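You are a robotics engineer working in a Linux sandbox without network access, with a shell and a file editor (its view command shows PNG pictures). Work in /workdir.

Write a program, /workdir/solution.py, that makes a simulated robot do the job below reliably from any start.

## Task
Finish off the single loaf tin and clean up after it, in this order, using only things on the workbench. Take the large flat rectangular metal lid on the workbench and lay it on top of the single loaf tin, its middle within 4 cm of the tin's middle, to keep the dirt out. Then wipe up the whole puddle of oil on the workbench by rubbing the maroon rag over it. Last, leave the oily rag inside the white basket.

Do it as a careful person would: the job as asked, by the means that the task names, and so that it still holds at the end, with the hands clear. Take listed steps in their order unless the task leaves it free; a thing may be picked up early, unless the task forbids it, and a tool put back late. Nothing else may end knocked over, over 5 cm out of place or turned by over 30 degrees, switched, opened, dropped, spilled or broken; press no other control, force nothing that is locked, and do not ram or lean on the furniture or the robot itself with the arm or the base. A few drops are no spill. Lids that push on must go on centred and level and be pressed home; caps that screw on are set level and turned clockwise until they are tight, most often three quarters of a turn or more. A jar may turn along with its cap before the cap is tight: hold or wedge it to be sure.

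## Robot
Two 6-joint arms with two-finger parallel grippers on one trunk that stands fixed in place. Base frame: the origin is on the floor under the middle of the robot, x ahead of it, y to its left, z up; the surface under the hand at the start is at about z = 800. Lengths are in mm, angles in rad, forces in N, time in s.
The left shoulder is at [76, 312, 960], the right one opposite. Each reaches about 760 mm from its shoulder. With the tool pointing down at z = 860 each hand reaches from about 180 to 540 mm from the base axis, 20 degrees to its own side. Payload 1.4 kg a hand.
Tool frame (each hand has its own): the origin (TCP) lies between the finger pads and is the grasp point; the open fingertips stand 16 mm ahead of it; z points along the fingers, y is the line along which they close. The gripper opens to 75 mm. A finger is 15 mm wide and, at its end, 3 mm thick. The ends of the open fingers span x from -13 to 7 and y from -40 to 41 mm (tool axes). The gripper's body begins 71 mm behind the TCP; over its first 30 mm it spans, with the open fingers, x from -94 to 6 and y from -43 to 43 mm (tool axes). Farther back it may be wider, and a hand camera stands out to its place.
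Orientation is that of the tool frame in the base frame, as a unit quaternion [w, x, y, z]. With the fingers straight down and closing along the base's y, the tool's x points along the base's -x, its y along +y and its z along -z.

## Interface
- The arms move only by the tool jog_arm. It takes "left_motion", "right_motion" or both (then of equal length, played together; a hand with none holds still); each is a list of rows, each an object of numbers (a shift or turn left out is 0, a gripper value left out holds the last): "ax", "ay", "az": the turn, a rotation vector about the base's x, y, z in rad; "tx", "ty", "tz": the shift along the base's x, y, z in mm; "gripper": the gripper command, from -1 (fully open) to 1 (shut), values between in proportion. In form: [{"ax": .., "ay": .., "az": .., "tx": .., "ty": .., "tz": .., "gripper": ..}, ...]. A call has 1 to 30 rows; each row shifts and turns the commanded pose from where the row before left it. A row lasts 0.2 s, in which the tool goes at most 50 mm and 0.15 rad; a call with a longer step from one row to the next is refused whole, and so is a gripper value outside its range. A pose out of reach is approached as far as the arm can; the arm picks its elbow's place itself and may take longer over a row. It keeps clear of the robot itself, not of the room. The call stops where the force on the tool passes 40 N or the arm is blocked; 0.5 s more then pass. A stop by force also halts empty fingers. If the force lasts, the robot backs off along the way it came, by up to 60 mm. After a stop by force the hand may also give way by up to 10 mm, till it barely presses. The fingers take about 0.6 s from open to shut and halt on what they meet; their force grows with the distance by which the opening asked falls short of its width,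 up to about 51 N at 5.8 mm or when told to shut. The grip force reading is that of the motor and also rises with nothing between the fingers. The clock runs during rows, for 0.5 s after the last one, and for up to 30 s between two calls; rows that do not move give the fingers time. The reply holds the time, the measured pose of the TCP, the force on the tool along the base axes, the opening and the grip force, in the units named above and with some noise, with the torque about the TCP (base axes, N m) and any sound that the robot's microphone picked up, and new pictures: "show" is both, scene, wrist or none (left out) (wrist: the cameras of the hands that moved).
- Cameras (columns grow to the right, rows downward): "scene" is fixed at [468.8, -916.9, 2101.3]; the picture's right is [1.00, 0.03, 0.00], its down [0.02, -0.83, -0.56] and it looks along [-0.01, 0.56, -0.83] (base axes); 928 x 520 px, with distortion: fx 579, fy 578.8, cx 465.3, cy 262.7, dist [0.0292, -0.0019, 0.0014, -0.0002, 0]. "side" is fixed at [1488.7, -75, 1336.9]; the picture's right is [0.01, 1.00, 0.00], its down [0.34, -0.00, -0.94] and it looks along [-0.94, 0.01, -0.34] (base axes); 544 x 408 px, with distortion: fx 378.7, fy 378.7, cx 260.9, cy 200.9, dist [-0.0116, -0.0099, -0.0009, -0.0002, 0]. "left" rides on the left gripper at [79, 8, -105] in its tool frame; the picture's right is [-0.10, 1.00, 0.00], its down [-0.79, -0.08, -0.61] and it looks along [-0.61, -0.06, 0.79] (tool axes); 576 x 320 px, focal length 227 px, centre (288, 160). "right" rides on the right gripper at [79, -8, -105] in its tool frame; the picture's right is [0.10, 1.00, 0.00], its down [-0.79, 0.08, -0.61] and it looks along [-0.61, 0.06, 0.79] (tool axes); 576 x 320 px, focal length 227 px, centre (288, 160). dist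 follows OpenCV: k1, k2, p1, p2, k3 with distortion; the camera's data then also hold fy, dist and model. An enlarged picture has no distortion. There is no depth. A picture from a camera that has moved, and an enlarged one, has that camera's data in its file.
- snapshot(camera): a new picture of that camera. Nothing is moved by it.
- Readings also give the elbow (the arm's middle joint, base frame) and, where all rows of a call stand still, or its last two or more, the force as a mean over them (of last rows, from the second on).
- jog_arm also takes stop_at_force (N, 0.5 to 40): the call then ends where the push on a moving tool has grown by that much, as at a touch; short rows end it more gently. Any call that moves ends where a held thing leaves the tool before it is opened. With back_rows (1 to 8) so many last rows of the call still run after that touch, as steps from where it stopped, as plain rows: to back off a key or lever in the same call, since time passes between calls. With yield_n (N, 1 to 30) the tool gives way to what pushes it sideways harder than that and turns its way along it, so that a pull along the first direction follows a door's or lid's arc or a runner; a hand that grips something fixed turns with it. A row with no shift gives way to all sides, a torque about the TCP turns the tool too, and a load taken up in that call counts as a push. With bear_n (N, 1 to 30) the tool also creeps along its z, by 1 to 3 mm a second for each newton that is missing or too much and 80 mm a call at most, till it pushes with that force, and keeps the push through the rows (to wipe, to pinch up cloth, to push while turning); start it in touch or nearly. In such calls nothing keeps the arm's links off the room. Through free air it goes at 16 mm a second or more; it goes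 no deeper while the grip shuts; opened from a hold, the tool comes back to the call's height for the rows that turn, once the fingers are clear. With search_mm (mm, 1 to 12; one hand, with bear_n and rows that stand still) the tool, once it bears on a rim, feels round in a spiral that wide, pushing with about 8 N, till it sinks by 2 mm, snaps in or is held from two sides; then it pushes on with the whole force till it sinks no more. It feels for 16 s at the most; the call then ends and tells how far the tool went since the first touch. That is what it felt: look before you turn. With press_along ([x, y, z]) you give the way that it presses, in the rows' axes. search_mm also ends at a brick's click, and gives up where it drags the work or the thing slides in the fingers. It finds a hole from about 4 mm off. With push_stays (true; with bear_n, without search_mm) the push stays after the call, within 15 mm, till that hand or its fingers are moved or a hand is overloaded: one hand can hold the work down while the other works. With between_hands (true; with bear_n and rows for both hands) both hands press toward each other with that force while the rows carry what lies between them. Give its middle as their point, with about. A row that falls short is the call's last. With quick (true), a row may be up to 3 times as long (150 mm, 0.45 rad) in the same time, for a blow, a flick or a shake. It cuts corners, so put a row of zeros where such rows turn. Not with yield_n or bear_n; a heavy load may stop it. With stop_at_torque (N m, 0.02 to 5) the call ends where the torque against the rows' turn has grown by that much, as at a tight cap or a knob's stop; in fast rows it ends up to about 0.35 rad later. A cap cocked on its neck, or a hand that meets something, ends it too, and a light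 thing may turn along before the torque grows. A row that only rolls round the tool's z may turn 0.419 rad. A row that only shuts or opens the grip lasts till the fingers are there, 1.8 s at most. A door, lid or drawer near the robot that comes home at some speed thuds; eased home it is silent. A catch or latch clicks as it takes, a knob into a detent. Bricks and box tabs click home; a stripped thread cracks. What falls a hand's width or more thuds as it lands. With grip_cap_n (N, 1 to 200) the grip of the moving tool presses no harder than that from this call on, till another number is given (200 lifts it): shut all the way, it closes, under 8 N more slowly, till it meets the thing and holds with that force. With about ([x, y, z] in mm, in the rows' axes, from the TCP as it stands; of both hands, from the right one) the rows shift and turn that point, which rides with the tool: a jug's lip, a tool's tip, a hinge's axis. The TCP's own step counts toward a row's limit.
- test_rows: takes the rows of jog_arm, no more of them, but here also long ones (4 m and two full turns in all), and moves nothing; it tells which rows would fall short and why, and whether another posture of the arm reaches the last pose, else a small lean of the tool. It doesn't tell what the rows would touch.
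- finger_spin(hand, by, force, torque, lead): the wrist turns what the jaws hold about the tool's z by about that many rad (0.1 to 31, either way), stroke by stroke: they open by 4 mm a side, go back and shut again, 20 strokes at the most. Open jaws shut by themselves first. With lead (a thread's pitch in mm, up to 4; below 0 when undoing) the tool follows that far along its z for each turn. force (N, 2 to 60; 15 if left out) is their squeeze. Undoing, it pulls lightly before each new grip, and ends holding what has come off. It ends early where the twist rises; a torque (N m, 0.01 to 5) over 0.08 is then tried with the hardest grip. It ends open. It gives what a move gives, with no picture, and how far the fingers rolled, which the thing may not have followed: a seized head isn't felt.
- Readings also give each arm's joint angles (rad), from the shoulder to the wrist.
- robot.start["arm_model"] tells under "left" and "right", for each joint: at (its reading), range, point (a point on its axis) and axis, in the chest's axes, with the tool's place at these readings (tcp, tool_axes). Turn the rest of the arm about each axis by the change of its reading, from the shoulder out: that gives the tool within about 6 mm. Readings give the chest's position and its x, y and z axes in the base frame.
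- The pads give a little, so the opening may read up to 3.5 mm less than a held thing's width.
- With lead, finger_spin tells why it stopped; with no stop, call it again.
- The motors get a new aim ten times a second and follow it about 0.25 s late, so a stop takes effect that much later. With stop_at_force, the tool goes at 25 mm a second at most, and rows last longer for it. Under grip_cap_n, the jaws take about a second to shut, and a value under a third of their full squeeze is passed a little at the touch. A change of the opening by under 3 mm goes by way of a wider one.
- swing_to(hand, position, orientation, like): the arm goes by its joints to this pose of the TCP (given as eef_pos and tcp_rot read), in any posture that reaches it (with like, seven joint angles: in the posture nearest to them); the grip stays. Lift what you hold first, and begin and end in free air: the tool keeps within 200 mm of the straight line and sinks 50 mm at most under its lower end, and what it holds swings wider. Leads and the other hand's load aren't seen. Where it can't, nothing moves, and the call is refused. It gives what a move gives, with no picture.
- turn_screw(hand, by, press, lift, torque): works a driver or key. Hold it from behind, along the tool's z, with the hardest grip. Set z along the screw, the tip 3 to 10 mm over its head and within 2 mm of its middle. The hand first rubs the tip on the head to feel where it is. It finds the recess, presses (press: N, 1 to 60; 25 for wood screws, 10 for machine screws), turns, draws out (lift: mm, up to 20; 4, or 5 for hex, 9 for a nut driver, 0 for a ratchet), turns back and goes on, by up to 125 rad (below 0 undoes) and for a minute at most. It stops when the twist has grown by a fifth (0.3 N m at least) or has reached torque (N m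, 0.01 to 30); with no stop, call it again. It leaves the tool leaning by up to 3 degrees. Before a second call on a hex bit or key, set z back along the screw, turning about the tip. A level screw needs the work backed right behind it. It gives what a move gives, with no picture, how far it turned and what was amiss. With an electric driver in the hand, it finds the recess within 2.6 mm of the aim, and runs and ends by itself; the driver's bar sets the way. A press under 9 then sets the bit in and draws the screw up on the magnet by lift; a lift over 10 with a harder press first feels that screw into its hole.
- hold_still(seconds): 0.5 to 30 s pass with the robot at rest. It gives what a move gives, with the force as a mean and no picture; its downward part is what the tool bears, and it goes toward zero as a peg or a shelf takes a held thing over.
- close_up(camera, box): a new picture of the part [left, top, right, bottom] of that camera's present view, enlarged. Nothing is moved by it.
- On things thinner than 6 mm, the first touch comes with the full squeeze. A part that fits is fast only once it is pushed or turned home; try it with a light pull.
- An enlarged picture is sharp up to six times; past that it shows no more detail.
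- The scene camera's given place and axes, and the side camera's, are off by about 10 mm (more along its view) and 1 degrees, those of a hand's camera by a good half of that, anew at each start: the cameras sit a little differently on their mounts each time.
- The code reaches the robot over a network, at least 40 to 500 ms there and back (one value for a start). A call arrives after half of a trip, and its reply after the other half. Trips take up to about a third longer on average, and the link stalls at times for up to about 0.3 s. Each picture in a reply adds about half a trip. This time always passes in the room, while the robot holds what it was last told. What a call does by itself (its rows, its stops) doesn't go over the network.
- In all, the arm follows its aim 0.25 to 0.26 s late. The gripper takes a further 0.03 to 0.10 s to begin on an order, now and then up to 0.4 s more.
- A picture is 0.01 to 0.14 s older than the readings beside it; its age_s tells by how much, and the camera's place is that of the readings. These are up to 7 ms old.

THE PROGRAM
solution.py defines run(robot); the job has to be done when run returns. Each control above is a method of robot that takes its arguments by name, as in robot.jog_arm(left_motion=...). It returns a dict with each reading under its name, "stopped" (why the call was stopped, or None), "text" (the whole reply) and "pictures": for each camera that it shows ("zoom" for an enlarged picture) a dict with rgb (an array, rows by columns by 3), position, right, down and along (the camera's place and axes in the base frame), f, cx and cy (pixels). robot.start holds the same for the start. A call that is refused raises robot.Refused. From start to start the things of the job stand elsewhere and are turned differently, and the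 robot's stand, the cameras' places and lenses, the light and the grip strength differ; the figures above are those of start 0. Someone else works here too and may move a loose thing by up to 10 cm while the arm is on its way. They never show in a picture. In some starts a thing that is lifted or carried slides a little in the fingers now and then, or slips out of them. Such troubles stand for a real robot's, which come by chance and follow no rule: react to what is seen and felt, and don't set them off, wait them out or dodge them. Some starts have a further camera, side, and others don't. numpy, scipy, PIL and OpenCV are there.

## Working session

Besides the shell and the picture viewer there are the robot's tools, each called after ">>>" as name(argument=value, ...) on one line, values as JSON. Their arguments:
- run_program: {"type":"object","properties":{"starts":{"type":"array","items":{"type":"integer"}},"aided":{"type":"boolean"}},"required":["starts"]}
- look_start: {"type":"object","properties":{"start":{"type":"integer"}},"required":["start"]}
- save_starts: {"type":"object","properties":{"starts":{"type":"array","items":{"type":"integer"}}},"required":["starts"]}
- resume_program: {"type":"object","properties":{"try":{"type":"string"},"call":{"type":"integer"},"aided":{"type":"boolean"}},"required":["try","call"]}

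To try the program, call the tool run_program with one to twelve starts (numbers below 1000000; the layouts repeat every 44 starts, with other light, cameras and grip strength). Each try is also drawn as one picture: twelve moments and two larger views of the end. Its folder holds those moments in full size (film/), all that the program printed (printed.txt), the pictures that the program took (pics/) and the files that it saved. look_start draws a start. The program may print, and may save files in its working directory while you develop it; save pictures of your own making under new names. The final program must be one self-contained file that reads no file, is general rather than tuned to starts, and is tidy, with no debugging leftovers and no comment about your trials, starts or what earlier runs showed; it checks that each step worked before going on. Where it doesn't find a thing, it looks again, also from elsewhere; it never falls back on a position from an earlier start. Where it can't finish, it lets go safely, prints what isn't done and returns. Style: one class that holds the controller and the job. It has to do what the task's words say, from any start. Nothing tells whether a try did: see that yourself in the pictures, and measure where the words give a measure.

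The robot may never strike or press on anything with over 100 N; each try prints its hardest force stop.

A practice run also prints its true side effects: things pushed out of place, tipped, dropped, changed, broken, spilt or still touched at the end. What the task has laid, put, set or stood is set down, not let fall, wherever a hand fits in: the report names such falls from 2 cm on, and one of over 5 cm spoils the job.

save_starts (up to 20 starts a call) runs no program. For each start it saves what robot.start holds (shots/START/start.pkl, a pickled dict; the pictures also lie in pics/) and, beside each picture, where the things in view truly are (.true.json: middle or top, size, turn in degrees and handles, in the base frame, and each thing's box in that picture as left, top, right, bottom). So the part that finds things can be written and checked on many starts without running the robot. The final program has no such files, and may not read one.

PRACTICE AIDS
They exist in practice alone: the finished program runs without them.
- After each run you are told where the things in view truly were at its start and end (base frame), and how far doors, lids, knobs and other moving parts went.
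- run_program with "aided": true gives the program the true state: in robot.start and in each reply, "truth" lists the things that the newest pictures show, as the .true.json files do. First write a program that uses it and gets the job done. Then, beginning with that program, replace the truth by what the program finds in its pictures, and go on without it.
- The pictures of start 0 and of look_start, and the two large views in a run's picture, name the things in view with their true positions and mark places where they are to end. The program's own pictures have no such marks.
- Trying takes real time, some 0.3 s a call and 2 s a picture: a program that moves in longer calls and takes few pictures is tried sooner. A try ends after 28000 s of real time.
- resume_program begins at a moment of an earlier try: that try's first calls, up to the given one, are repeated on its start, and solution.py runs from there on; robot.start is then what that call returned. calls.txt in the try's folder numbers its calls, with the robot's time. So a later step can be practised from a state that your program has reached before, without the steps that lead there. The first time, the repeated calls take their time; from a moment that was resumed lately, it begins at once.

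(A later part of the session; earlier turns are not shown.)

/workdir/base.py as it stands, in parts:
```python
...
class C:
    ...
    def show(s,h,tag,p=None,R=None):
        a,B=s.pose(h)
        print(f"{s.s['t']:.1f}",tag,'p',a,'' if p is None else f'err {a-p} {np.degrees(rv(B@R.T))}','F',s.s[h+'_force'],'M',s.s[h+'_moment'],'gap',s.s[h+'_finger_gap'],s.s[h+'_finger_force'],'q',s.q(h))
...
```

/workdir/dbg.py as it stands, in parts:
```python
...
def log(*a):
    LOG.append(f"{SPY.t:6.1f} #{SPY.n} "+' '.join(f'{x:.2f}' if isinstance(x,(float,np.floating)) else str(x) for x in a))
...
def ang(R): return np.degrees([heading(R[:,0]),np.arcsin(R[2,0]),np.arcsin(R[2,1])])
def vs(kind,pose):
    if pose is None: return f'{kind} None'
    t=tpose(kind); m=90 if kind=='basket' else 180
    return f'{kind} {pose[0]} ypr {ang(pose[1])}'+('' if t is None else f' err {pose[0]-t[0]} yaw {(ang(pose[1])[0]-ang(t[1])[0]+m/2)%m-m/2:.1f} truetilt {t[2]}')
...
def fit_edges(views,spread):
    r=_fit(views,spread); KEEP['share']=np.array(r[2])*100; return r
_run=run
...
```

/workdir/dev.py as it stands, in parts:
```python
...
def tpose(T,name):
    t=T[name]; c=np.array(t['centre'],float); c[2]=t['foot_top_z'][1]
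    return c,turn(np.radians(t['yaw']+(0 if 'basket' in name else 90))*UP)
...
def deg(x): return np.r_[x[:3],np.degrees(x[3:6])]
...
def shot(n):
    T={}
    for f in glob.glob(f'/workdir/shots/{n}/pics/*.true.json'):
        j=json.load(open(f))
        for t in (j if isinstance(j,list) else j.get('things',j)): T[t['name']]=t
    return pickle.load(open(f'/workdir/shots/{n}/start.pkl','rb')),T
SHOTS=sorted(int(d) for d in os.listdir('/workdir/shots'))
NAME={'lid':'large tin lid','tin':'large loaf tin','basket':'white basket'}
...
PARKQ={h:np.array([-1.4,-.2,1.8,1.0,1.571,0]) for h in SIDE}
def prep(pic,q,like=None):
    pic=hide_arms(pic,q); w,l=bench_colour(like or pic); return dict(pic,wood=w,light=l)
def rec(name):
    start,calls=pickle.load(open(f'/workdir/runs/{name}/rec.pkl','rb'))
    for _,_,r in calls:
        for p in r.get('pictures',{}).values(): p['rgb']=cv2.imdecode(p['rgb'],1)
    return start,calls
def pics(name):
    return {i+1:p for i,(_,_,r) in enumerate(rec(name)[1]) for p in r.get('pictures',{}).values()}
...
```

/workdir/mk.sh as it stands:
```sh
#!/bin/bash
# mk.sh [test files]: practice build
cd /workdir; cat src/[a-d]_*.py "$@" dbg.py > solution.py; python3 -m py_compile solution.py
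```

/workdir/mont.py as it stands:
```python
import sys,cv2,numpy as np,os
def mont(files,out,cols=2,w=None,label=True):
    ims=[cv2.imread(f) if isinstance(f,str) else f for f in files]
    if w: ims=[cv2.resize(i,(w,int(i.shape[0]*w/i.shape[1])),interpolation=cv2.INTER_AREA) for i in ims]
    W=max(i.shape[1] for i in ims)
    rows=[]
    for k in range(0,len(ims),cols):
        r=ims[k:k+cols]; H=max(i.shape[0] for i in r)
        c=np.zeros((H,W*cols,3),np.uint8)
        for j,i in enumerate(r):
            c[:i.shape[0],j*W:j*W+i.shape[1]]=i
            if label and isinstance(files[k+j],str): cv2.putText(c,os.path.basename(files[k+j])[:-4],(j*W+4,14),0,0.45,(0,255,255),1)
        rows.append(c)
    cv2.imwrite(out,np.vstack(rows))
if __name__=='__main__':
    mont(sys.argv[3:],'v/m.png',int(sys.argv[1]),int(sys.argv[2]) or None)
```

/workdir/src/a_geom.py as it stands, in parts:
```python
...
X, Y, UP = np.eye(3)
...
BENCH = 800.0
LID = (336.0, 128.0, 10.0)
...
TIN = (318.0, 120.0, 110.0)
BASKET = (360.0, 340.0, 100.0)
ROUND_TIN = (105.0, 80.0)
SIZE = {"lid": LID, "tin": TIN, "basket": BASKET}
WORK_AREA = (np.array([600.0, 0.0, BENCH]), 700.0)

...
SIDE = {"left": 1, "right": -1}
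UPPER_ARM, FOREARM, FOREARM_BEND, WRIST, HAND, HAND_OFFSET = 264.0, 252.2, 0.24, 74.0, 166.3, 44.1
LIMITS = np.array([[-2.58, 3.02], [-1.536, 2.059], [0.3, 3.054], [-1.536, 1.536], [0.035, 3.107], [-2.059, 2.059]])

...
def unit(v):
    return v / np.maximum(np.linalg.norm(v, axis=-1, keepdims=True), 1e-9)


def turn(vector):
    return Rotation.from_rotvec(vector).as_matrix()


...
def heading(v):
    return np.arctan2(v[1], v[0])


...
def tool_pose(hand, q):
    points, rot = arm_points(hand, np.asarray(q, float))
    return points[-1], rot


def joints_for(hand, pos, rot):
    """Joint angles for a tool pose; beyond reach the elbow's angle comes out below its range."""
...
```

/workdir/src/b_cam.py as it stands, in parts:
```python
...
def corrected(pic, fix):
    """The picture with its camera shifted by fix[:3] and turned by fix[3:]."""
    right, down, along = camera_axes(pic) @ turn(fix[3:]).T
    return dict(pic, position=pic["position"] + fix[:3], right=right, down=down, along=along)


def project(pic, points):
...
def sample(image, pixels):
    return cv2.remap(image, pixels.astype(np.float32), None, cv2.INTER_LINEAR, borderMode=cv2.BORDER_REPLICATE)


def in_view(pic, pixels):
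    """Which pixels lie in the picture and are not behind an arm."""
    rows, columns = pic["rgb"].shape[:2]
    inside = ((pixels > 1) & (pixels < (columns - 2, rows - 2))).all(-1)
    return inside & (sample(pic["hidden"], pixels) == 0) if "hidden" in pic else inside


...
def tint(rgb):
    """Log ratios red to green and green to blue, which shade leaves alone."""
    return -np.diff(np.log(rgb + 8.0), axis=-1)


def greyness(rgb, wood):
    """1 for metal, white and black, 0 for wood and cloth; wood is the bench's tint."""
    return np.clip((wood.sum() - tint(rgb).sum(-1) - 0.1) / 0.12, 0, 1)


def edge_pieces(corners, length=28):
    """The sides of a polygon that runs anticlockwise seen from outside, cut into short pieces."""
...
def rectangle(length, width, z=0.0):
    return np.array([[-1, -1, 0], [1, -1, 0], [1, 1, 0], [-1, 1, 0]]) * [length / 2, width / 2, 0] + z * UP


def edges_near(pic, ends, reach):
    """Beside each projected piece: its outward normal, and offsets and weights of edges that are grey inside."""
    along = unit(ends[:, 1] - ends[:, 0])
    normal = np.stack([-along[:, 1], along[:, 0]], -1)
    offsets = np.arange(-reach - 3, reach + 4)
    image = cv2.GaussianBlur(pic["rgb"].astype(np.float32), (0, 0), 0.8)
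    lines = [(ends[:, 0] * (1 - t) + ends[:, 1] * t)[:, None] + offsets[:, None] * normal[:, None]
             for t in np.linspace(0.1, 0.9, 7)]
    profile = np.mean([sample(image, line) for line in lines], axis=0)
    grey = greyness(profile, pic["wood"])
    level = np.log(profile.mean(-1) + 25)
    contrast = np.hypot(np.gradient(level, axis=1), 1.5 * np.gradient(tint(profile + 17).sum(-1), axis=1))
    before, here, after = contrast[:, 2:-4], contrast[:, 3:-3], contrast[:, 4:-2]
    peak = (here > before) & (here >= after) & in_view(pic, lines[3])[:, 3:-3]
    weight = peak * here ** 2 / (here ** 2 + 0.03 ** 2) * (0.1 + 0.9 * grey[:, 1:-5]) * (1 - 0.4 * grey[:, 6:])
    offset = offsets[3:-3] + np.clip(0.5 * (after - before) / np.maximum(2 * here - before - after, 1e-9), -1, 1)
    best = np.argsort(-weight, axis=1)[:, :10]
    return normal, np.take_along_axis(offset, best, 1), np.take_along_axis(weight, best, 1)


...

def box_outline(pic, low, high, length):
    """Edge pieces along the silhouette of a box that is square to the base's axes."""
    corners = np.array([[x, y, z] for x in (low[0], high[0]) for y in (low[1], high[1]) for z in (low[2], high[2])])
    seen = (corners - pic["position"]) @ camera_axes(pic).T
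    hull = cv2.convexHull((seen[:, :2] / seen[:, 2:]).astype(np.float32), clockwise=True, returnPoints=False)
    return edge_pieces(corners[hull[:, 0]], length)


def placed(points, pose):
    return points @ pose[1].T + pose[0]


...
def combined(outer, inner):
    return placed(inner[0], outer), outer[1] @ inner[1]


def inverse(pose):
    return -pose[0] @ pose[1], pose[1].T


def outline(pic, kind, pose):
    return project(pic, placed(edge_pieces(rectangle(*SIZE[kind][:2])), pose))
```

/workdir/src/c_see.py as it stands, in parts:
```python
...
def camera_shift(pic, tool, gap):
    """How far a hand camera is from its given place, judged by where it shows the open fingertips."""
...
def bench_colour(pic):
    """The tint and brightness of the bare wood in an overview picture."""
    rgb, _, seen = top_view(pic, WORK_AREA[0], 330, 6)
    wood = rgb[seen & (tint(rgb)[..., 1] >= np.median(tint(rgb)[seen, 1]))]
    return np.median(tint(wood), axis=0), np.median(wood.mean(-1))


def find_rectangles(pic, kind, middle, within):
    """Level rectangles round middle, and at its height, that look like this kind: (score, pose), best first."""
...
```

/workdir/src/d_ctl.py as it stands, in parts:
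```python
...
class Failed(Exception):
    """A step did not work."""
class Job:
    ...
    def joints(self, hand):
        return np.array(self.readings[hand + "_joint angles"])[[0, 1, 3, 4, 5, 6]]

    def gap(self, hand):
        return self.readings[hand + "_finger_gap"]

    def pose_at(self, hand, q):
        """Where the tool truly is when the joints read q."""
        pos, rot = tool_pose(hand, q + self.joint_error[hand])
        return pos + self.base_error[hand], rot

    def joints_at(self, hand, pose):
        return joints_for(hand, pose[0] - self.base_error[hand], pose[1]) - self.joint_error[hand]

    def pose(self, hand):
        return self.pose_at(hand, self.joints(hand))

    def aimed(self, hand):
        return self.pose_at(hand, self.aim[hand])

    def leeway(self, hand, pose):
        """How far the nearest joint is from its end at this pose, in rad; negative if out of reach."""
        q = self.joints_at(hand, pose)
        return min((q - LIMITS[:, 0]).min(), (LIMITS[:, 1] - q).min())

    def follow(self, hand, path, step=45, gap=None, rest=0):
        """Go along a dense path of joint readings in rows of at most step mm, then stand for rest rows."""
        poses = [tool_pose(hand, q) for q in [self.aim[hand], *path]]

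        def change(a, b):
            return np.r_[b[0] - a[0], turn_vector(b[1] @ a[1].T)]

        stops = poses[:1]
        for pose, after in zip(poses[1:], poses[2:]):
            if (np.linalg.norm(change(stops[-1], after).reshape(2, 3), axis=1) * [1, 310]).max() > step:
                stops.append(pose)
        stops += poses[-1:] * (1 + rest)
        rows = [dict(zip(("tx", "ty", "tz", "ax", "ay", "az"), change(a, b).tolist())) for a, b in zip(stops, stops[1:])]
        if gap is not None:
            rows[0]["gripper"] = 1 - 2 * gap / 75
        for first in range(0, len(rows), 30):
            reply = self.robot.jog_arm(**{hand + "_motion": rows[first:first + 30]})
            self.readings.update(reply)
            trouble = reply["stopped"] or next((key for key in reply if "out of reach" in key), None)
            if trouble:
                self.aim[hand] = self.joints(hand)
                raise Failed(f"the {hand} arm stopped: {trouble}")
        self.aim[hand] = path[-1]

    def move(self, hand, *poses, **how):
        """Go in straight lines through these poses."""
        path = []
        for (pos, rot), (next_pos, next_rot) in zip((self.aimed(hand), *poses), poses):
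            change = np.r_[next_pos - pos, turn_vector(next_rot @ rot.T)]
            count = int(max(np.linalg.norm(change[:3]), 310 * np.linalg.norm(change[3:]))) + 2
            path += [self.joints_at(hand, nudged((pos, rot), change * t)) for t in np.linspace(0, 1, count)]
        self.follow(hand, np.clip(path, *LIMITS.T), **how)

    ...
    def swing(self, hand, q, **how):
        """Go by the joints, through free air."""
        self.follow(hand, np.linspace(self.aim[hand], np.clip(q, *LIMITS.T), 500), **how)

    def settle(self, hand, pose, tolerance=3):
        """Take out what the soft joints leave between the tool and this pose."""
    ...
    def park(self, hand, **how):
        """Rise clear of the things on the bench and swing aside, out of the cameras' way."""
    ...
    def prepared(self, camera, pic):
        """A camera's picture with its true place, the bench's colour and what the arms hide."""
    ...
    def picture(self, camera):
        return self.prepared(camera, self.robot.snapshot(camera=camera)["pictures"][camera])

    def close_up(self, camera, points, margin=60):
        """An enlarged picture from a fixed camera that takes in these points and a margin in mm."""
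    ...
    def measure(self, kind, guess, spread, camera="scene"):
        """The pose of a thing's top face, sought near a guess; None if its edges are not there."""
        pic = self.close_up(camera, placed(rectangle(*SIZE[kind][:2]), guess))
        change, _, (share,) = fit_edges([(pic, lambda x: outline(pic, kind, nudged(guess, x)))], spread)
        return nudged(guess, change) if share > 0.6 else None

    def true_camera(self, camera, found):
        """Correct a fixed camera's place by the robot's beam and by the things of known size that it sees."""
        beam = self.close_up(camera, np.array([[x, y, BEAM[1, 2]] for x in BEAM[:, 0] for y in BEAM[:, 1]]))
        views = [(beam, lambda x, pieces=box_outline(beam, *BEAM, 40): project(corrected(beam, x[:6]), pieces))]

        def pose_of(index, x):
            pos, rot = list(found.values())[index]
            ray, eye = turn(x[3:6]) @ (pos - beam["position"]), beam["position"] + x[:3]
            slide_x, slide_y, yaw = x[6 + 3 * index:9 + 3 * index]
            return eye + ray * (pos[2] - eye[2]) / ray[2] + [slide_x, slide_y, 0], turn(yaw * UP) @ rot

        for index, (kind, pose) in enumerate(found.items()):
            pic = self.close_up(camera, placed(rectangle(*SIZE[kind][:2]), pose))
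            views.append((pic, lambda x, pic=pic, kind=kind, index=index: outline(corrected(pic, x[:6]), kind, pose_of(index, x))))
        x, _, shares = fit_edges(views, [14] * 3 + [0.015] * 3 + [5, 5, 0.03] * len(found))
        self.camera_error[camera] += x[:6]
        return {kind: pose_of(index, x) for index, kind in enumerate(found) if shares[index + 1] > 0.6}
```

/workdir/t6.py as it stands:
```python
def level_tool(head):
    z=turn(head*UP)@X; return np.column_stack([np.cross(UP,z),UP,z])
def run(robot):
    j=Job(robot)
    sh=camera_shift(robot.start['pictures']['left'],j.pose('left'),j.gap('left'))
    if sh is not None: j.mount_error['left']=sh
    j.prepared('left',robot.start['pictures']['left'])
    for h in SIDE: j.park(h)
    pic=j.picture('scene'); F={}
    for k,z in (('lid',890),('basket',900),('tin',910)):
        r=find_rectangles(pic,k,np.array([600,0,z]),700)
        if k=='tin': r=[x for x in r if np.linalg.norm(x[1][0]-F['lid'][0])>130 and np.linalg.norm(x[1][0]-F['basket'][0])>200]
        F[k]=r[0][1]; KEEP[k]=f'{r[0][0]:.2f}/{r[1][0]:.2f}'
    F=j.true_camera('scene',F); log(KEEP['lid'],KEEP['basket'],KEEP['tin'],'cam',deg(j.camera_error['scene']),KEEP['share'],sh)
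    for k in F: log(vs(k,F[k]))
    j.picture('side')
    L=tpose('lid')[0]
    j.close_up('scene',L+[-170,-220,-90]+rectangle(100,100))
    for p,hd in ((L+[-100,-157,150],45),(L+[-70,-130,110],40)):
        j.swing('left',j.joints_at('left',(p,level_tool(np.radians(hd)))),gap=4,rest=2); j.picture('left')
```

View /workdir/v/m.png

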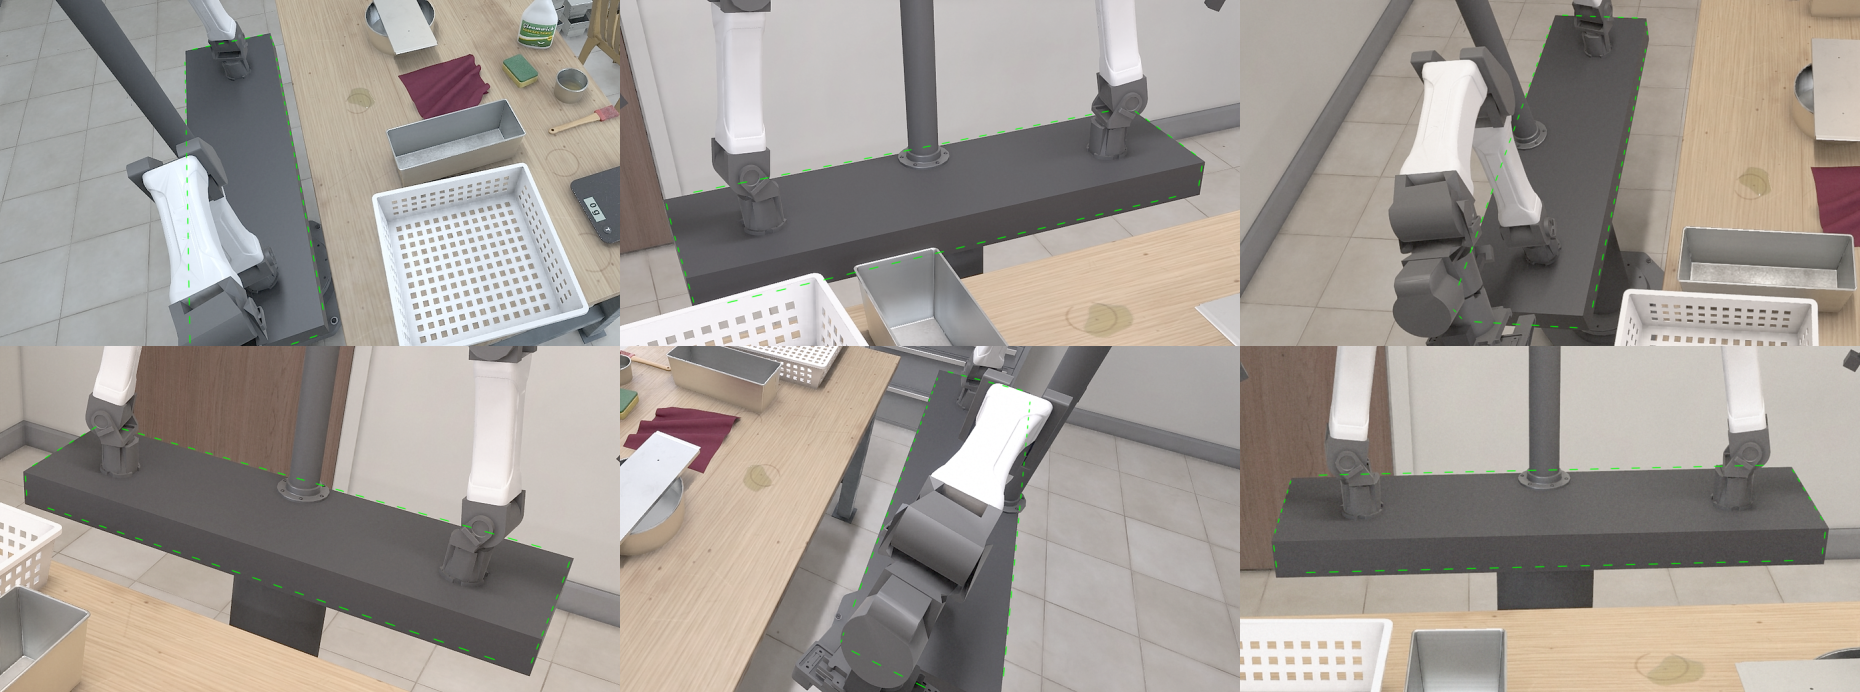

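```bash
cd /workdir && cat > x.py <<'E'
from dev import *
from scipy.optimize import least_squares
sets=[]
for n in [2,28,31,24,10,29]:
    s,C=rec(f'012_start{n}'); P=pics(f'012_start{n}'); sets.append(({t['name']:t for t in s['truth']},P[5],P[6],P[7],P[8],P[9]))
for n in [0,1,3,5,7,8]:
    D=pickle.load(open(f'v/d{n}.pkl','rb')); sets.append((D['T'],D['scene'],D['zbeam'],D['zlid'],D['zbasket'],D['ztin']))
G0=np.array([-70,170,430,800,860,336,128,360,340,318,120.])
def model(k,p,T,g,base):
    if k=='beam':
        lo0,hi0=np.array([G0[0],-G0[2],G0[3]]),G0[[1,2,4]]; lo,hi=np.array([g[0],-g[2],g[3]]),g[[1,2,4]]
        return project(p,lo+(base-lo0)/(hi0-lo0)*(hi-lo))
    i={'lid':5,'basket':7,'tin':9}[k]
    return project(p,placed(base*[g[i]/G0[i],g[i+1]/G0[i+1],1],tpose(T,NAME[k])))
obs=[];X0=[]
for T,full,*Z in sets:
    full=prep(full,PARKQ); Z=[prep(z,PARKQ,full) for z in Z]; K=['beam','lid','basket','tin']
    B=[box_outline(Z[0],[G0[0],-G0[2],G0[3]],G0[[1,2,4]],40)]+[edge_pieces(rectangle(*SIZE[k][:2])) for k in K[1:]]
    x,sd,sh=fit_edges([(p,lambda x,p=p,k=k,b=b: model(k,corrected(p,x),T,G0,b)) for p,k,b in zip(Z,K,B)],[20]*3+[.02]*3); X0.append(x); o=[]
    for p,k,b in zip(Z,K,B):
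        e=model(k,corrected(p,x),T,G0,b); nrm,off,w=edges_near(p,e,10); 
        w=w*np.exp(-.5*(off/6)**2); j=w.argmax(1); ok=w.max(1)>.3; off=off[np.arange(len(j)),j]
        o.append((p,k,b[ok],nrm[ok],(e.mean(1)+nrm*off[:,None])[ok]))
    obs.append((T,o))
def res(v):
    return np.concatenate([((model(k,corrected(p,v[11+6*i:17+6*i]),T,v[:11],b).mean(1)-pt)*n).sum(1) for i,(T,o) in enumerate(obs) for p,k,b,n,pt in o])
r=least_squares(res,np.r_[G0,np.ravel(X0)],loss='cauchy',x_scale='jac'); print(r.x[:11],np.median(abs(r.fun)))
for x in r.x[11:].reshape(-1,6): print(deg(x),end=' ')
E
python3 x.py
```

```text
[-79.7 162.  433.2 794.4 857.6 337.5 127.7 361.1 341.3 317.9 120.2] 0.2394306493941935
[ 4.6  2.2 13.5  0.5 -0.5 -0.4] [16.1 -2.1 15.9 -0.1  1.   0.1] [  0.6   2.9 -14.1  -0.7   0.2  -0.1] [-11.6  -0.8   3.1   1.6   0.9   0.4] [-18.1   7.2  11.3   0.1  -0.3  -0.7] [ -7.6  -1.6 -17.9  -0.5  -0.5  -0.4] [-5.5 -0.3  9.8 -0.2  0.2 -0.1] [ 5.9  7.4 -9.1  0.1  0.8 -1. ] [ 9.  -9.2  1.2 -0.4  0.2 -0.3] [-3.1 11.7  2.9 -0.7 -0.5 -0.3] [ 6.1  3.7 -1.9 -1.   0.6 -0.4] [-16.6  -0.3  -8.1   0.6   0.8  -0.1] 
```

```bash
cd /workdir && sed -i 's/^BEAM = .*/BEAM = np.array([[-80.0, -433.0, 794.5], [162.0, 433.0, 857.5]])/; s/^LID = .*/LID = (337.0, 128.0, 10.0)/; s/^BASKET = .*/BASKET = (361.0, 341.0, 100.0)/' src/a_geom.py && ./mk.sh t6.py && cat > replay.py <<'E'
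# replay.py run... : feed recorded replies to the current solution.py
import sys,os,pickle,cv2
class Replay:
    Refused=RuntimeError
    def __init__(s,name):
        s.start,s.calls=pickle.load(open(f'/workdir/runs/{name}/rec.pkl','rb'))
    def __getattr__(s,name):
        def call(**kw):
            if not s.calls or s.calls[0][0]!=name: raise SystemExit
            r=s.calls.pop(0)[2]
            for p in r.get('pictures',{}).values(): p['rgb']=cv2.imdecode(p['rgb'],1)
            return r
        return call
src=open('/workdir/solution.py').read(); os.chdir('/tmp')
for name in sys.argv[1:]:
    g={'RUN':name}; exec(compile(src,'/workdir/solution.py','exec'),g)
    try: g['run'](Replay(name.replace('s','_start')))
    except SystemExit: pass
    print('==',name); print('\n'.join(g['LOG']))
E
python3 replay.py 012s{2,28,31,24,10,29} | grep "==\|err\|cam" | sed 's/\[[^]]*\] ypr \[[^]]*\]//' | cut -c1-120
```

```text
== 012s2
   9.0 #9 0.90/0.18 0.74/0.35 0.97/0.56 cam [-35.4  10.    8.9   0.5  -1.2  -0.4] [ 81.8 100.  100.  100. ] [-0.3 -3.7 -
   9.0 #9 lid  err [-29.3   6.7   0. ] yaw 0.1 truetilt 0
   9.0 #9 basket  err [-29.3   7.1  -0. ] yaw 0.3 truetilt 0
   9.0 #9 tin  err [-30.    7.2   0. ] yaw 0.5 truetilt 0
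== 012s28
   9.6 #9 0.80/0.11 0.58/0.19 0.45/0.32 cam [17.4  0.7 16.  -0.1  1.   0.2] [ 80. 100.  88. 100.] [-2.2 -3.7 -0.5]
   9.6 #9 lid  err [-0.1  1.2  0. ] yaw 0.1 truetilt 0
   9.6 #9 basket  err [49.3  4.5  0. ] yaw 0.2 truetilt 0
   9.6 #9 tin  err [1.1 0.8 0. ] yaw 0.1 truetilt 0
== 012s31
   9.7 #9 0.97/0.20 0.92/0.33 0.89/0.70 cam [ -1.6   1.1 -14.5  -0.6   0.1  -0.2] [ 97.2  97.1 100.  100. ] [ 5.1  2.7 -
   9.7 #9 lid  err [ 0.4 -0.3 -0. ] yaw 0.0 truetilt 0
   9.7 #9 basket  err [-0.7 -0.9 -0. ] yaw -0.0 truetilt 0
   9.7 #9 tin  err [-0.4 -1.4  0. ] yaw 0.2 truetilt 0
== 012s24
   8.8 #9 0.66/0.18 0.54/0.13 0.96/0.50 cam [-11.   -2.3   4.6   1.6   0.9   0.3] [ 96.3 100.  100.  100. ] [ 4.6 -3.2  
   8.8 #9 lid  err [-0.  -1.1  0. ] yaw -0.0 truetilt 0
   8.8 #9 basket  err [-0.7 -1.3  0. ] yaw 0.1 truetilt 0
   8.8 #9 tin  err [ 0.7 -1.3  0. ] yaw -0.2 truetilt 0
== 012s10
   9.5 #9 0.92/0.17 0.54/0.10 0.89/0.44 cam [-15.6 -12.8  19.8   0.8  -0.1  -0.8] [ 96.2 100.   98.   93.3] [ 8.8  0.9 -
   9.5 #9 lid  err [  2.  -13.8   0. ] yaw -0.5 truetilt 0
   9.5 #9 basket  err [-8.2  6.2  0. ] yaw 0.4 truetilt 0
   9.5 #9 tin  err [-4.2 -6.2  0. ] yaw -0.3 truetilt 0
== 012s29
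  10.0 #9 0.88/0.28 0.41/0.40 0.92/0.31 cam [ -8.4   3.6 -17.1  -0.5  -0.5  -0.2] [ 94.3 100.  100.  100. ] [5.  1.8 0.7
  10.0 #9 lid  err [-1.1  1.4  0. ] yaw 0.1 truetilt 0
  10.0 #9 basket  err [-1.  1.  0.] yaw 0.5 truetilt 0
  10.0 #9 tin  err [ 0.5  1.4 -0. ] yaw 0.3 truetilt 0
```

```bash
cd /workdir && python3 - <<'E'
s=open('src/b_cam.py').read()
a=s.index('def edges_near'); b=s.index('def box_outline')
s=s[:a]+'''def edges_near(pic, kind, ends, reach):
    """Beside each projected piece: its outward normal, and offsets and weights of edges that suit this kind."""
    along = unit(ends[:, 1] - ends[:, 0])
    normal = np.stack([-along[:, 1], along[:, 0]], -1)
    offsets = np.arange(-reach - 3, reach + 4)
    image = cv2.GaussianBlur(pic["rgb"].astype(np.float32), (0, 0), 0.8)
    lines = [(ends[:, 0] * (1 - t) + ends[:, 1] * t)[:, None] + offsets[:, None] * normal[:, None]
             for t in np.linspace(0.1, 0.9, 7)]
    profile = np.mean([sample(image, line) for line in lines], axis=0)
    grey = greyness(profile, pic["wood"])
    level = np.log((profile.mean(-1) + 25) / (pic["light"] + 25))
    contrast = np.hypot(np.gradient(level, axis=1), 1.5 * np.gradient(tint(profile + 17).sum(-1), axis=1))
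    before, here, after = contrast[:, 2:-4], contrast[:, 3:-3], contrast[:, 4:-2]
    peak = (here > before) & (here >= after) & in_view(pic, lines[3])[:, 3:-3]
    brighter = np.clip((level[:, 1:-5] - level[:, 5:-1]) / 0.1, -1, 1)
    if kind == "beam":
        suits = np.clip(-brighter, 0.1, 1) * np.clip(-level[:, 1:-5] / 0.4, 0.1, 1)
    else:
        suits = (0.1 + 0.9 * grey[:, 1:-5]) * (1 - (0.45 - 0.25 * brighter) * grey[:, 6:])
    weight = peak * suits * here ** 2 / (here ** 2 + 0.03 ** 2)
    offset = offsets[3:-3] + np.clip(0.5 * (after - before) / np.maximum(2 * here - before - after, 1e-9), -1, 1)
    best = np.argsort(-weight, axis=1)[:, :10]
    return normal, np.take_along_axis(offset, best, 1), np.take_along_axis(weight, best, 1)


def likely_states(slope, offset, weight):
    """Match the pieces to edges, or to none, one after another, and keep the best outcomes that differ."""
    count = slope.shape[1]
    states, covariances, scores = np.zeros((1, count)), np.eye(count)[None], np.zeros(1)
    for i, row in enumerate(slope):
        gains = covariances @ row
        variances = gains @ row + 1.2 ** 2
        misses = np.c_[np.zeros(len(states)), offset[i] - (states @ row)[:, None]]
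        options = scores[:, None] + np.r_[0, weight[i] - 0.1] - 0.25 * misses ** 2 / variances[:, None]
        old, edge = np.unravel_index(np.argsort(-options, axis=None)[:1200], options.shape)
        states = states[old] + gains[old] * (misses[old, edge] / variances[old])[:, None]
        marks = np.round(states @ slope[i::-5].T / 5)
        keep = np.sort(np.unique(marks @ np.sin(1.0 + np.arange(marks.shape[1])), return_index=True)[1])[:300]
        states, old, edge = states[keep], old[keep], edge[keep]
        learnt = gains[old] * np.sqrt((edge > 0) / variances[old])[:, None]
        covariances, scores = covariances[old] - learnt[:, None] * learnt[..., None], options[old, edge]
    return states[:30]


def fit_edges(views, spread):
    """Fit a model's free numbers, expected to be 0 give or take spread, to the edges in some pictures.

    Each view is a picture, a kind of thing, and a function that draws the thing's edge pieces in the picture.
    Returns the numbers, and for each view the share of seen pieces that lie on an edge.
    """
    spread = np.asarray(spread, float)
    count = len(spread)
    state = np.zeros(count)
    for wide in (True, False):
        slopes, offsets, weights, seen = [], [], [], []
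        for pic, kind, draw in views:
            ends = draw(state * spread)
            moves = np.stack([(draw((state + 0.01 * e) * spread) - ends).mean(1) * 100 for e in np.eye(count)], -1)
            reach = int(np.clip(2.5 * np.median(np.linalg.norm(moves, axis=(1, 2))), 8, 110)) if wide else 8
            normal, offset, weight = edges_near(pic, kind, ends, reach)
            slopes.append(np.einsum("ni,nik->nk", normal, moves))
            offsets.append(offset + (slopes[-1] @ state)[:, None])
            weights.append(weight)
            seen.append(in_view(pic, ends).all(1))
        slope, offset, weight = map(np.concatenate, (slopes, offsets, weights))

        def agreement(states, width):
            return weight * np.exp(-0.5 * ((offset - (states @ slope.T)[..., None]) / width) ** 2)

        states = np.vstack([likely_states(slope[::way], offset[::way], weight[::way]) for way in (1, -1)])
        for width in (3, 2, 1.5, 1.2, 1):
            match = agreement(states, width)
            trust = match.max(2) / (0.15 + match.max(2)) / width ** 2
            target = (match ** 2 * offset).sum(2) / ((match ** 2).sum(2) + 1e-12)
            stiffness = (slope.T * trust[:, None]) @ slope + np.eye(count)
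            states = np.linalg.solve(stiffness, ((trust * target) @ slope)[..., None])[..., 0]
        state = states[np.argmax(agreement(states, 1.2).max(2).sum(1) - 0.25 * (states ** 2).sum(1))]
    found = np.split(agreement(state[None], 1.5)[0].max(1) > 0.25, np.cumsum([len(s) for s in seen])[:-1])
    return state * spread, [(f & s).sum() / max(s.sum(), 0.4 * len(s)) for f, s in zip(found, seen)]


'''+s[b:]
open('src/b_cam.py','w').write(s)
s=open('src/d_ctl.py').read()
s=s.replace('change, _, (share,) = fit_edges([(pic, lambda','change, (share,) = fit_edges([(pic, kind, lambda').replace('views = [(beam, lambda','views = [(beam, "beam", lambda').replace('views.append((pic, lambda','views.append((pic, kind, lambda').replace('x, _, shares','x, shares')
open('src/d_ctl.py','w').write(s)
s=open('dbg.py').read().replace('np.array(r[2])','np.array(r[1])'); open('dbg.py','w').write(s)
s=open('dev.py').read().replace('[a-c]_','[a-d]_')
s+='''
def survey_sets():
    sets={}
    for n in [2,28,31,24,10,29]:
        s,C=rec(f'012_start{n}'); P=pics(f'012_start{n}'); sets[n]=({t['name']:t for t in s['truth']},P[5],dict(beam=P[6],lid=P[7],basket=P[8],tin=P[9]))
    for n in [0,1,3,5,7,8]:
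        D=pickle.load(open(f'v/d{n}.pkl','rb')); sets[n]=(D['T'],D['scene'],dict(beam=D['zbeam'],lid=D['zlid'],basket=D['zbasket'],tin=D['ztin']))
    return sets
class Fake:
    def __init__(s,start): s.start=start
'''
open('dev.py','w').write(s)
E
cat > x.py <<'E'
from dev import *
import time
rng=np.random.default_rng(0)
for n,(T,full,Z) in survey_sets().items():
    F=prep(full,PARKQ); x,_=fit_edges([(p,k,lambda x,p=p,k=k: outline(corrected(p,x),k,tpose(T,NAME[k]))) for k in NAME for p in [prep(Z[k],PARKQ,F)]],[20]*3+[.02]*3)
    out=f'{n:2d}'
    for kinds in (['lid','tin'],['lid','tin','basket']):
        e=[];t0=time.time()
        for trial in range(6):
            d=x+rng.normal(size=6)*([10]*3+[.012]*3) if trial else np.zeros(6)
            j=Job(Fake({**{h+'_joint angles':np.insert(PARKQ[h],2,0) for h in SIDE},'pictures':{'scene':corrected(full,d)}})); j.prepared('scene',full)
            todo=['beam']+kinds; j.close_up=lambda c,p: j.prepared('scene',corrected(Z[todo.pop(0)],d))
            G={}
            for k in kinds:
                p,R=tpose(T,NAME[k]); ray=turn(d[3:])@turn(x[3:]).T@(p-full['position']-x[:3]); eye=full['position']+d[:3]
                G[k]=(eye+ray*(p[2]-eye[2])/ray[2]+rng.normal(size=3)*[4,4,0],turn(rng.normal()*.03*UP)@R)
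            r=j.true_camera('scene',G); e.append(max(np.linalg.norm(r[k][0]-tpose(T,NAME[k])[0]) if k in r else 99 for k in kinds[:2]))
        out+=f' {np.array(e)} {(time.time()-t0)/6:.1f}s'
    print(out)
E
python3 x.py
```

```text
 2 [0.9 1.1 0.9 1.1 0.8 0.9] 0.2s [0.5 0.6 0.8 8.1 1.6 0.7] 0.4s
28 [0.9 1.5 0.9 1.6 1.  1.2] 0.2s [0.7 1.3 1.2 0.8 0.9 1.2] 0.4s
31 [2.6 2.6 2.5 2.6 2.6 2.5] 0.2s [1.2 1.2 1.3 1.3 1.4 1.4] 0.3s
24 [1.5 1.5 1.6 1.2 1.7 1.5] 0.2s [1.4 1.1 1.3 1.3 1.4 1.1] 0.3s
10 [ 8.5  9.1  9.6 45.1  9.3 13.7] 0.2s [ 3.9  1.5  1.5 17.3  2.1  1. ] 0.3s
29 [2.3 2.8 2.1 1.1 1.8 2.3] 0.2s [1.3 1.3 1.5 1.4 0.9 1.1] 0.3s
 0 [2.2 2.7 3.7 2.6 2.6 4.4] 0.2s [1.1 1.1 1.3 1.8 2.  5.1] 0.3s
 1 [1.2 1.9 2.4 1.5 1.4 3.4] 0.2s [1.9 1.9 2.5 1.9 2.2 2.6] 0.3s
 3 [ 1.1 27.9 10.8  0.6  0.6  0.8] 0.2s [1.1 1.8 1.5 0.9 1.8 1.8] 0.3s
 5 [ 8.9  5.8  9.5 10.4 36.7  7. ] 0.2s [4.  4.4 4.7 3.5 2.  3.4] 0.3s
 7 [ 9.  27.3  7.5  4.9  6.   2.5] 0.2s [2.5 1.4 2.4 1.8 5.5 1.6] 0.3s
 8 [4.6 7.3 6.  6.3 2.8 6.1] 0.2s [2.1 3.1 1.5 2.1 3.4 2.2] 0.3s
```

```bash
cd /workdir && cat >> src/d_ctl.py <<'E'

    def true_arm(self, hand, kind, pose):
        """Correct an arm's readings by what its camera shows of a thing whose pose is known."""
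        pic, q, tool = self.picture(hand), self.joints(hand), self.pose(hand)

        def draw(x):
            pos, rot = tool_pose(hand, q + x[:6])
            return outline(pic, kind, combined(tool, combined(inverse((pos + x[6:], rot)), pose)))

        x, (share,) = fit_edges([(pic, kind, draw)], [0.021, 0.021, 0.031, 0.044, 0.044, 0.044, 5, 5, 4])
        if share > 0.6:
            self.joint_error[hand], self.base_error[hand] = x[:6], x[6:]
        return share > 0.6
E
cat > x.py <<'E'
from dev import *
ims=[]
_f=fit_edges
import dev
def spy(v,s):
    r=_f(v,s); ims.append(draw(v[0][0],[v[0][2](r[0])[in_view(v[0][0],v[0][2](r[0])).all(1)]])); print(' share',np.array(r[1])*100,end=' '); return r
dev.fit_edges=spy
for n in [2,28,24,10,29]:
    s,C=rec(f'012_start{n}'); T={t['name']:t for t in s['truth']}; L=tpose(T,NAME['lid'])
    z=turn(np.radians(40)*UP)@X; qg=joints_for('left',L[0]+[0,-144,0],np.column_stack([np.cross(UP,z),UP,z]))
    for i in (11,13):
        j=Job(Fake(s)); j.mount_error['left']=camera_shift(s['pictures']['left'],j.pose('left'),75); j.prepared('left',s['pictures']['left'])
        j.readings.update(C[i][2]); j.robot.snapshot=lambda camera: C[i+1][2]
        j.true_arm('left','lid',L); print(n,np.degrees(j.joint_error['left']),j.base_error['left'],'tcp err',j.pose_at('left',qg)[0]-tool_pose('left',qg)[0],j.colours['left'][0]*100)
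mont(ims[:8],'v/m.png',4,450)
E
python3 x.py
```

```text
 share [100.] 2 [-0.9  0.7 -0.9  3.5 -1.8 -5.3] [ 6.6 -0.2  1.2] tcp err [14.6  3.4 -2.9] [12.1 15.5]
 share [100.] 2 [-0.8  0.7 -1.2  3.2 -1.6 -3.7] [ 6.5 -0.5  0.7] tcp err [14.8  1.4 -2.1] [12.1 15.5]
 share [100.] 28 [-0.3 -0.2 -0.1 -0.4 -0.8  0.4] [0.  1.4 0.1] tcp err [3.  2.8 2.9] [14.7 22.1]
 share [100.] 28 [-0.1 -0.1  0.1 -0.7 -1.   0.7] [-0.3  1.2 -0.2] tcp err [2.2 1.  0.6] [14.7 22.1]
 share [100.] 24 [-0.   0.4 -0.6  1.6  0.8 -2.5] [ 2.9 -2.1  0.5] tcp err [ 2.  -1.2 -1. ] [14.2 18.4]
 share [100.] 24 [ 0.2  0.2 -0.6  2.   0.9 -2.5] [ 2.7 -2.3  0.6] tcp err [ 1.6 -3.7 -0.2] [14.2 18.4]
 share [100.] 10 [-0.2  0.4 -0.3  1.2  0.9 -1.3] [ 2.3 -1.4  0.2] tcp err [ 0.5  1.9 -3.4] [14.4 17.7]
 share [100.] 10 [ 0.   0.3 -0.3  1.7  1.  -1. ] [ 2.3 -1.8  0.3] tcp err [ 0.1 -0.7 -3.6] [14.4 17.7]
 share [100.] 29 [-0.2  0.2 -0.4  0.9  0.8 -1.6] [ 1.9 -1.   0.4] tcp err [1.1 2.  0.7] [16.9 21.3]
 share [100.] 29 [-0.1  0.1 -0.4  1.2  0.9 -1.4] [ 1.9 -1.2  0.4] tcp err [ 0.6  0.7 -0. ] [16.9 21.3]
```

View /workdir/v/m.png

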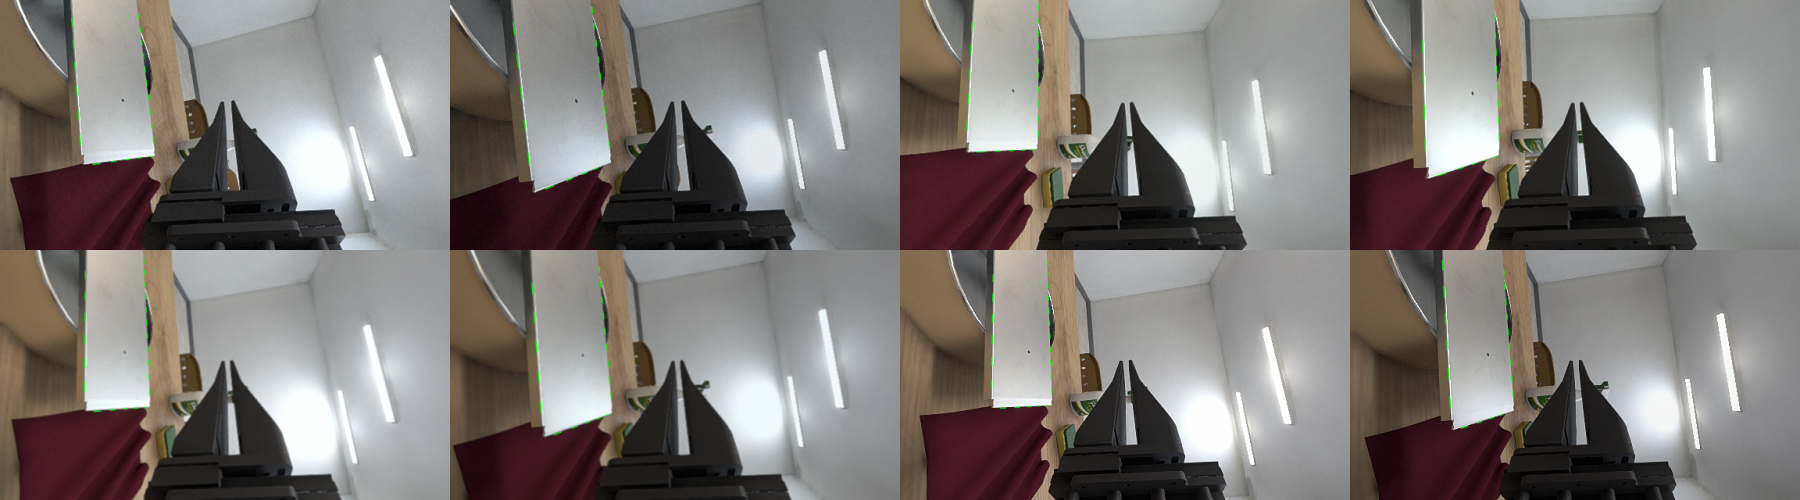

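```bash
cd /workdir && python3 - <<'E'
s=open('src/d_ctl.py').read()
a=s.index('    def joints_at'); b=s.index('    def pose(self')
s=s[:a]+'''    def joints_at(self, hand, pose):
        """The readings that put the tool at this pose, leant about the TCP where the wrist would meet its end."""
        pos, rot = pose[0] - self.base_error[hand], pose[1]
        for _ in range(12):
            q = joints_for(hand, pos, rot) - self.joint_error[hand]
            beyond = q[3] - np.clip(q[3], *LIMITS[3])
            if abs(beyond) < 1e-3:
                break
            rot = turn(-0.6 * beyond * turn(-SIDE[hand] * q[0] * UP) @ Y) @ rot
        return q

    def leeway(self, hand, pose):
        """How far the nearest joint is from its end at this very pose, in rad; negative if out of reach."""
        return clearance(joints_for(hand, pose[0] - self.base_error[hand], pose[1]) - self.joint_error[hand])

'''+s[b:]
a=s.index('    def leeway',s.index('def aimed')); b=s.index('    def follow')
s=s[:a]+s[b:]
s=s.replace('''        poses = [tool_pose(hand, q) for q in [self.aim[hand], *path]]
''','''        if min(map(clearance, path)) < min(clearance(self.aim[hand]), 0) - 0.04:
            raise Failed(f"the {hand} arm cannot reach where it has to go")
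        poses = [tool_pose(hand, q) for q in [self.aim[hand], *path]]
''').replace('np.clip(path, *LIMITS.T)','path').replace('np.clip(q, *LIMITS.T)','q')
s=s.replace("return eye + ray * (pos[2] - eye[2]) / ray[2]","return eye + ray * (TOP[list(found)[index]] - eye[2]) / ray[2]")
s+='''
    def search(self, pic, kind, middle, within):
        """The lid, tin or basket round middle, and at its height, in a picture; None if it does not show."""
        others = [(self.things[other][0], apart) for other, apart in (("lid", 130), ("basket", 200))
                  if kind == "tin" and other in self.things]
        for score, guess in find_rectangles(pic, kind, middle, within):
            if score > 0.25 and all(np.linalg.norm(guess[0] - pos) > apart for pos, apart in others):
                slide = 25 if kind == "basket" else 12
                pose = self.measure(kind, guess, [slide, slide, 12, 0.015, 0.015, 0.05], pic["camera"])
                if pose is not None:
                    return pose
        return None

    def survey(self):
        """Clear the cameras' view, find the things, and correct the cameras' places."""
        for hand in SIDE:
            shift = camera_shift(self.robot.start["pictures"][hand], self.pose(hand), self.gap(hand))
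            if shift is not None:
                self.mount_error[hand] = shift
            self.park(hand)
        pic = self.picture("scene")
        for kind, top in TOP.items():
            self.things[kind] = self.search(pic, kind, np.r_[WORK_AREA[0][:2], top], WORK_AREA[1])
        self.things.update(self.true_camera("scene", self.things))

    # ------------------------------------------------------------ the lid

    def plan_lid_grip(self, lid, tin):
        """The level pinch on the lid's free end, in the lid's frame, that leaves the joints most room."""
        def merit(choice):
            grip = lid_grip(*choice)
            taking = min(self.leeway("left", combined(lid, (grip[0] + by, grip[1]))) for by in lid_approach(grip))
            laying = min(self.leeway("left", combined(over_tin(tin, *at), grip)) for at in ((15, 40, 40), (-15, 20, 0)))
            return 2 * min(taking, 0.1) + min(laying, 0.1) - 0.05 * abs(choice[0] - 0.75) - 0.0004 * abs(choice[1])

        return lid_grip(*max(((slant, aside) for slant in np.arange(0.4, 1.4, 0.05) for aside in range(-30, 41, 10)), key=merit))

    def take_lid(self, lid, tin):
        grip = self.plan_lid_grip(lid, tin)
        look, beside, pinch, lifted = (combined(lid, (grip[0] + by, grip[1])) for by in lid_approach(grip))
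        self.swing("left", self.joints_at("left", look), gap=4, rest=1)
        self.true_arm("left", "lid", lid)
        self.move("left", beside, step=25, gap=50)
        self.settle("left", beside, 5)
        self.shift("left", pinch[0] - beside[0], step=15)
        self.settle("left", pinch)
        self.grip("left", 0)
        self.hold = combined(inverse(self.pose("left")), lid)
        self.shift("left", lifted[0] - pinch[0], step=10)
        return self.see_held_lid(0.06)

    def see_held_lid(self, unsure=0.03):
        lid = self.measure("lid", combined(self.pose("left"), self.hold), [200 * unsure] * 3 + [unsure] * 3)
        if lid is not None:
            self.hold = combined(inverse(self.pose("left")), lid)
        return lid

    def held_lid(self):
        return combined(self.pose("left"), self.hold)

    def steer_lid(self, *poses, **how):
        """Move the held lid through these poses, allowing for the arm's present sag."""
        handle = combined(inverse(self.held_lid()), self.aimed("left"))
        self.move("left", *(combined(pose, handle) for pose in poses), **how)

    def carry_lid(self, tin):
        (pos, rot), (end, _) = self.held_lid(), over_tin(tin, 10, 50, 50)
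        start, sweep = heading(rot[:, 0]), heading(tin[1][:, 0]) - heading(rot[:, 0])
        tab, end_tab = pos - LID[0] / 2 * rot[:, 0], end - LID[0] / 2 * tin[1][:, 0]
        tab[2] = end_tab[2]
        turns = [(t, turn((start + sweep * t ** 1.3) * UP)) for t in np.linspace(0, 1, 9)]
        self.steer_lid(*((tab + t * (end_tab - tab) + LID[0] / 2 * r[:, 0], r) for t, r in turns), step=22)
'''
open('src/d_ctl.py','w').write(s)
s=open('src/a_geom.py').read()
s=s.replace('WORK_AREA =','TOP = {"lid": BENCH + ROUND_TIN[1] + LID[2], "basket": BENCH + BASKET[2], "tin": BENCH + TIN[2]}\nWORK_AREA =')
s=s.replace('[[-2.58, 3.02], [-1.536, 2.059], [0.3, 3.054], [-1.536, 1.536], [0.035, 3.107], [-2.059, 2.059]]','[[-2.55, 2.99], [-1.5, 2.03], [0.33, 3.02], [-1.51, 1.51], [0.08, 3.06], [-2.03, 2.03]]')
s+='''
def clearance(q):
    return min((q - LIMITS[:, 0]).min(), (LIMITS[:, 1] - q).min())

'''
open('src/a_geom.py','w').write(s)
s=open('src/c_see.py').read()
s=s.replace('>= np.median(tint(rgb)[seen, 1]))','>= np.percentile(tint(rgb)[seen, 1], 60))')
s+='''

# ---------------------------------------------------------------- poses for the job

def facing(pose, direction):
    """The pose of an oblong thing, turned end for end if need be so that its x leads this way."""
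    return pose if pose[1][:, 0] @ direction > 0 else (pose[0], pose[1] * [-1, -1, 1])


def lid_grip(slant, aside):
    """A pinch of the lid's free end with the fingers above and below it, slanting across its length."""
    z = turn(-slant * UP) @ X
    return np.array([22 - LID[0] / 2, aside, -1]), np.column_stack([np.cross(UP, z), UP, z])


def lid_approach(grip):
    """Shifts from the grip, in the lid's axes: to look at the lid, beside it, at it, and lifted with it."""
    aside = grip[0][1]
    return np.array([[5, 85 - aside, 125], [-20, 100 - aside, -3], [0, 0, 0], [0, 0, 70]])


def over_tin(tin, along, near, far, yaw=0.0):
    """The lid shifted along the tin, with its near and far end so high over the rim, turned about its near end."""
    rot = turn(yaw * UP) @ turn((near - far) / LID[0] * Y)
    return combined(tin, (np.array([along - LID[0] / 2, 0, near]) + LID[0] / 2 * rot[:, 0], rot))
'''
open('src/c_see.py','w').write(s)
E
cat > x.py <<'E'
from dev import *
seen=set()
for n in SHOTS:
    s,T=shot(n); j=Job(Fake(s)); lid=facing(tpose(T,NAME['lid']),Y); tin=facing(tpose(T,NAME['tin']),X)
    g=j.plan_lid_grip(lid,tin)
    lw=np.array([j.leeway('left',combined(lid,(g[0]+b,g[1]))) for b in lid_approach(g)]+[j.leeway('left',combined(over_tin(tin,*a),g)) for a in ((15,40,40),(-15,20,0),(-70,15,-5))])*100
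    if lw.min()<10: print(n,lid[0][:2],tin[0][:2],round(-np.degrees(heading(g[1][:,2]))),g[0][1],lw)
E
python3 x.py
cat > t7.py <<'E'
def run(robot):
    j=Job(robot); j.survey()
    for k in j.things: log(vs(k,j.things[k]))
    lid=facing(j.things['lid'],Y); tin=facing(j.things['tin'],X)
    def ends(l): return placed(placed(np.array([[-168,0,0],[168,0,0]]),l),inverse(tin))
    def see(tag):
        pre=j.held_lid(); l=j.see_held_lid(); t=tpose('lid')
        log(tag,'pred',*ends(pre),'seen',*(ends(l) if l else [None]),'roll',ang((l or pre)[1])[2],'err',(l or pre)[0]-t[0],KEEP['share'],'F',j.readings['left_force'],j.gap('left'))
    l=j.take_lid(lid,tin); log(vs('lid',l),np.degrees(j.joint_error['left']),j.base_error['left'],j.gap('left'),j.readings['left_finger_force'],'tcp in lid',inverse(j.hold)[0])
    j.close_up('scene',[j.pose('left')[0]],100)
    j.carry_lid(tin); see('over')
    j.steer_lid(over_tin(tin,10,30,25),step=10); see('low')
    j.steer_lid(over_tin(tin,10,22,-8),step=6); see('dip')
    j.close_up('side',[tin[0]],130)
    j.steer_lid(over_tin(tin,10,22,-5,.04),over_tin(tin,10,22,-5,-.04),over_tin(tin,5,22,-5),step=5); see('wig')
    j.steer_lid(over_tin(tin,-12,18,0),step=5); see('back')
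    j.close_up('side',[tin[0]],130)
    j.shift('left',8*UP,gap=18,step=3,rest=1); j.close_up('scene',[j.pose('left')[0]],100); log(tpose('lid')[0]-tpose('tin')[0])
    j.shift('left',-65*tin[1][:,0]-8*UP,step=8); j.close_up('scene',[tin[0]],230); log(tpose('lid')[0]-tpose('tin')[0],tpose('lid')[2],tpose('tin')[0]-tin[0])
    j.park('left'); j.close_up('scene',[tin[0]],230)
E
./mk.sh t7.py
```

```text
2 [550. 366.] [ 547. -120.] 46 0.0 [10.5  3.  20.2 20.2 24.4 21.5 13.8]
6 [550. 366.] [ 620. -120.] 46 0.0 [10.5  3.  20.2 20.2 36.1 32.3 22.3]
16 [550. 366.] [ 546. -120.] 46 0.0 [10.5  3.  20.2 20.2 24.2 21.4 13.7]
22 [550. 366.] [ 556. -120.] 46 0.0 [10.5  3.  20.2 20.2 25.7 22.7 14.6]
32 [650. 416.] [491. -70.] 37 -10.0 [17.1 11.  22.8 22.8 12.1 11.8  6.9]
```

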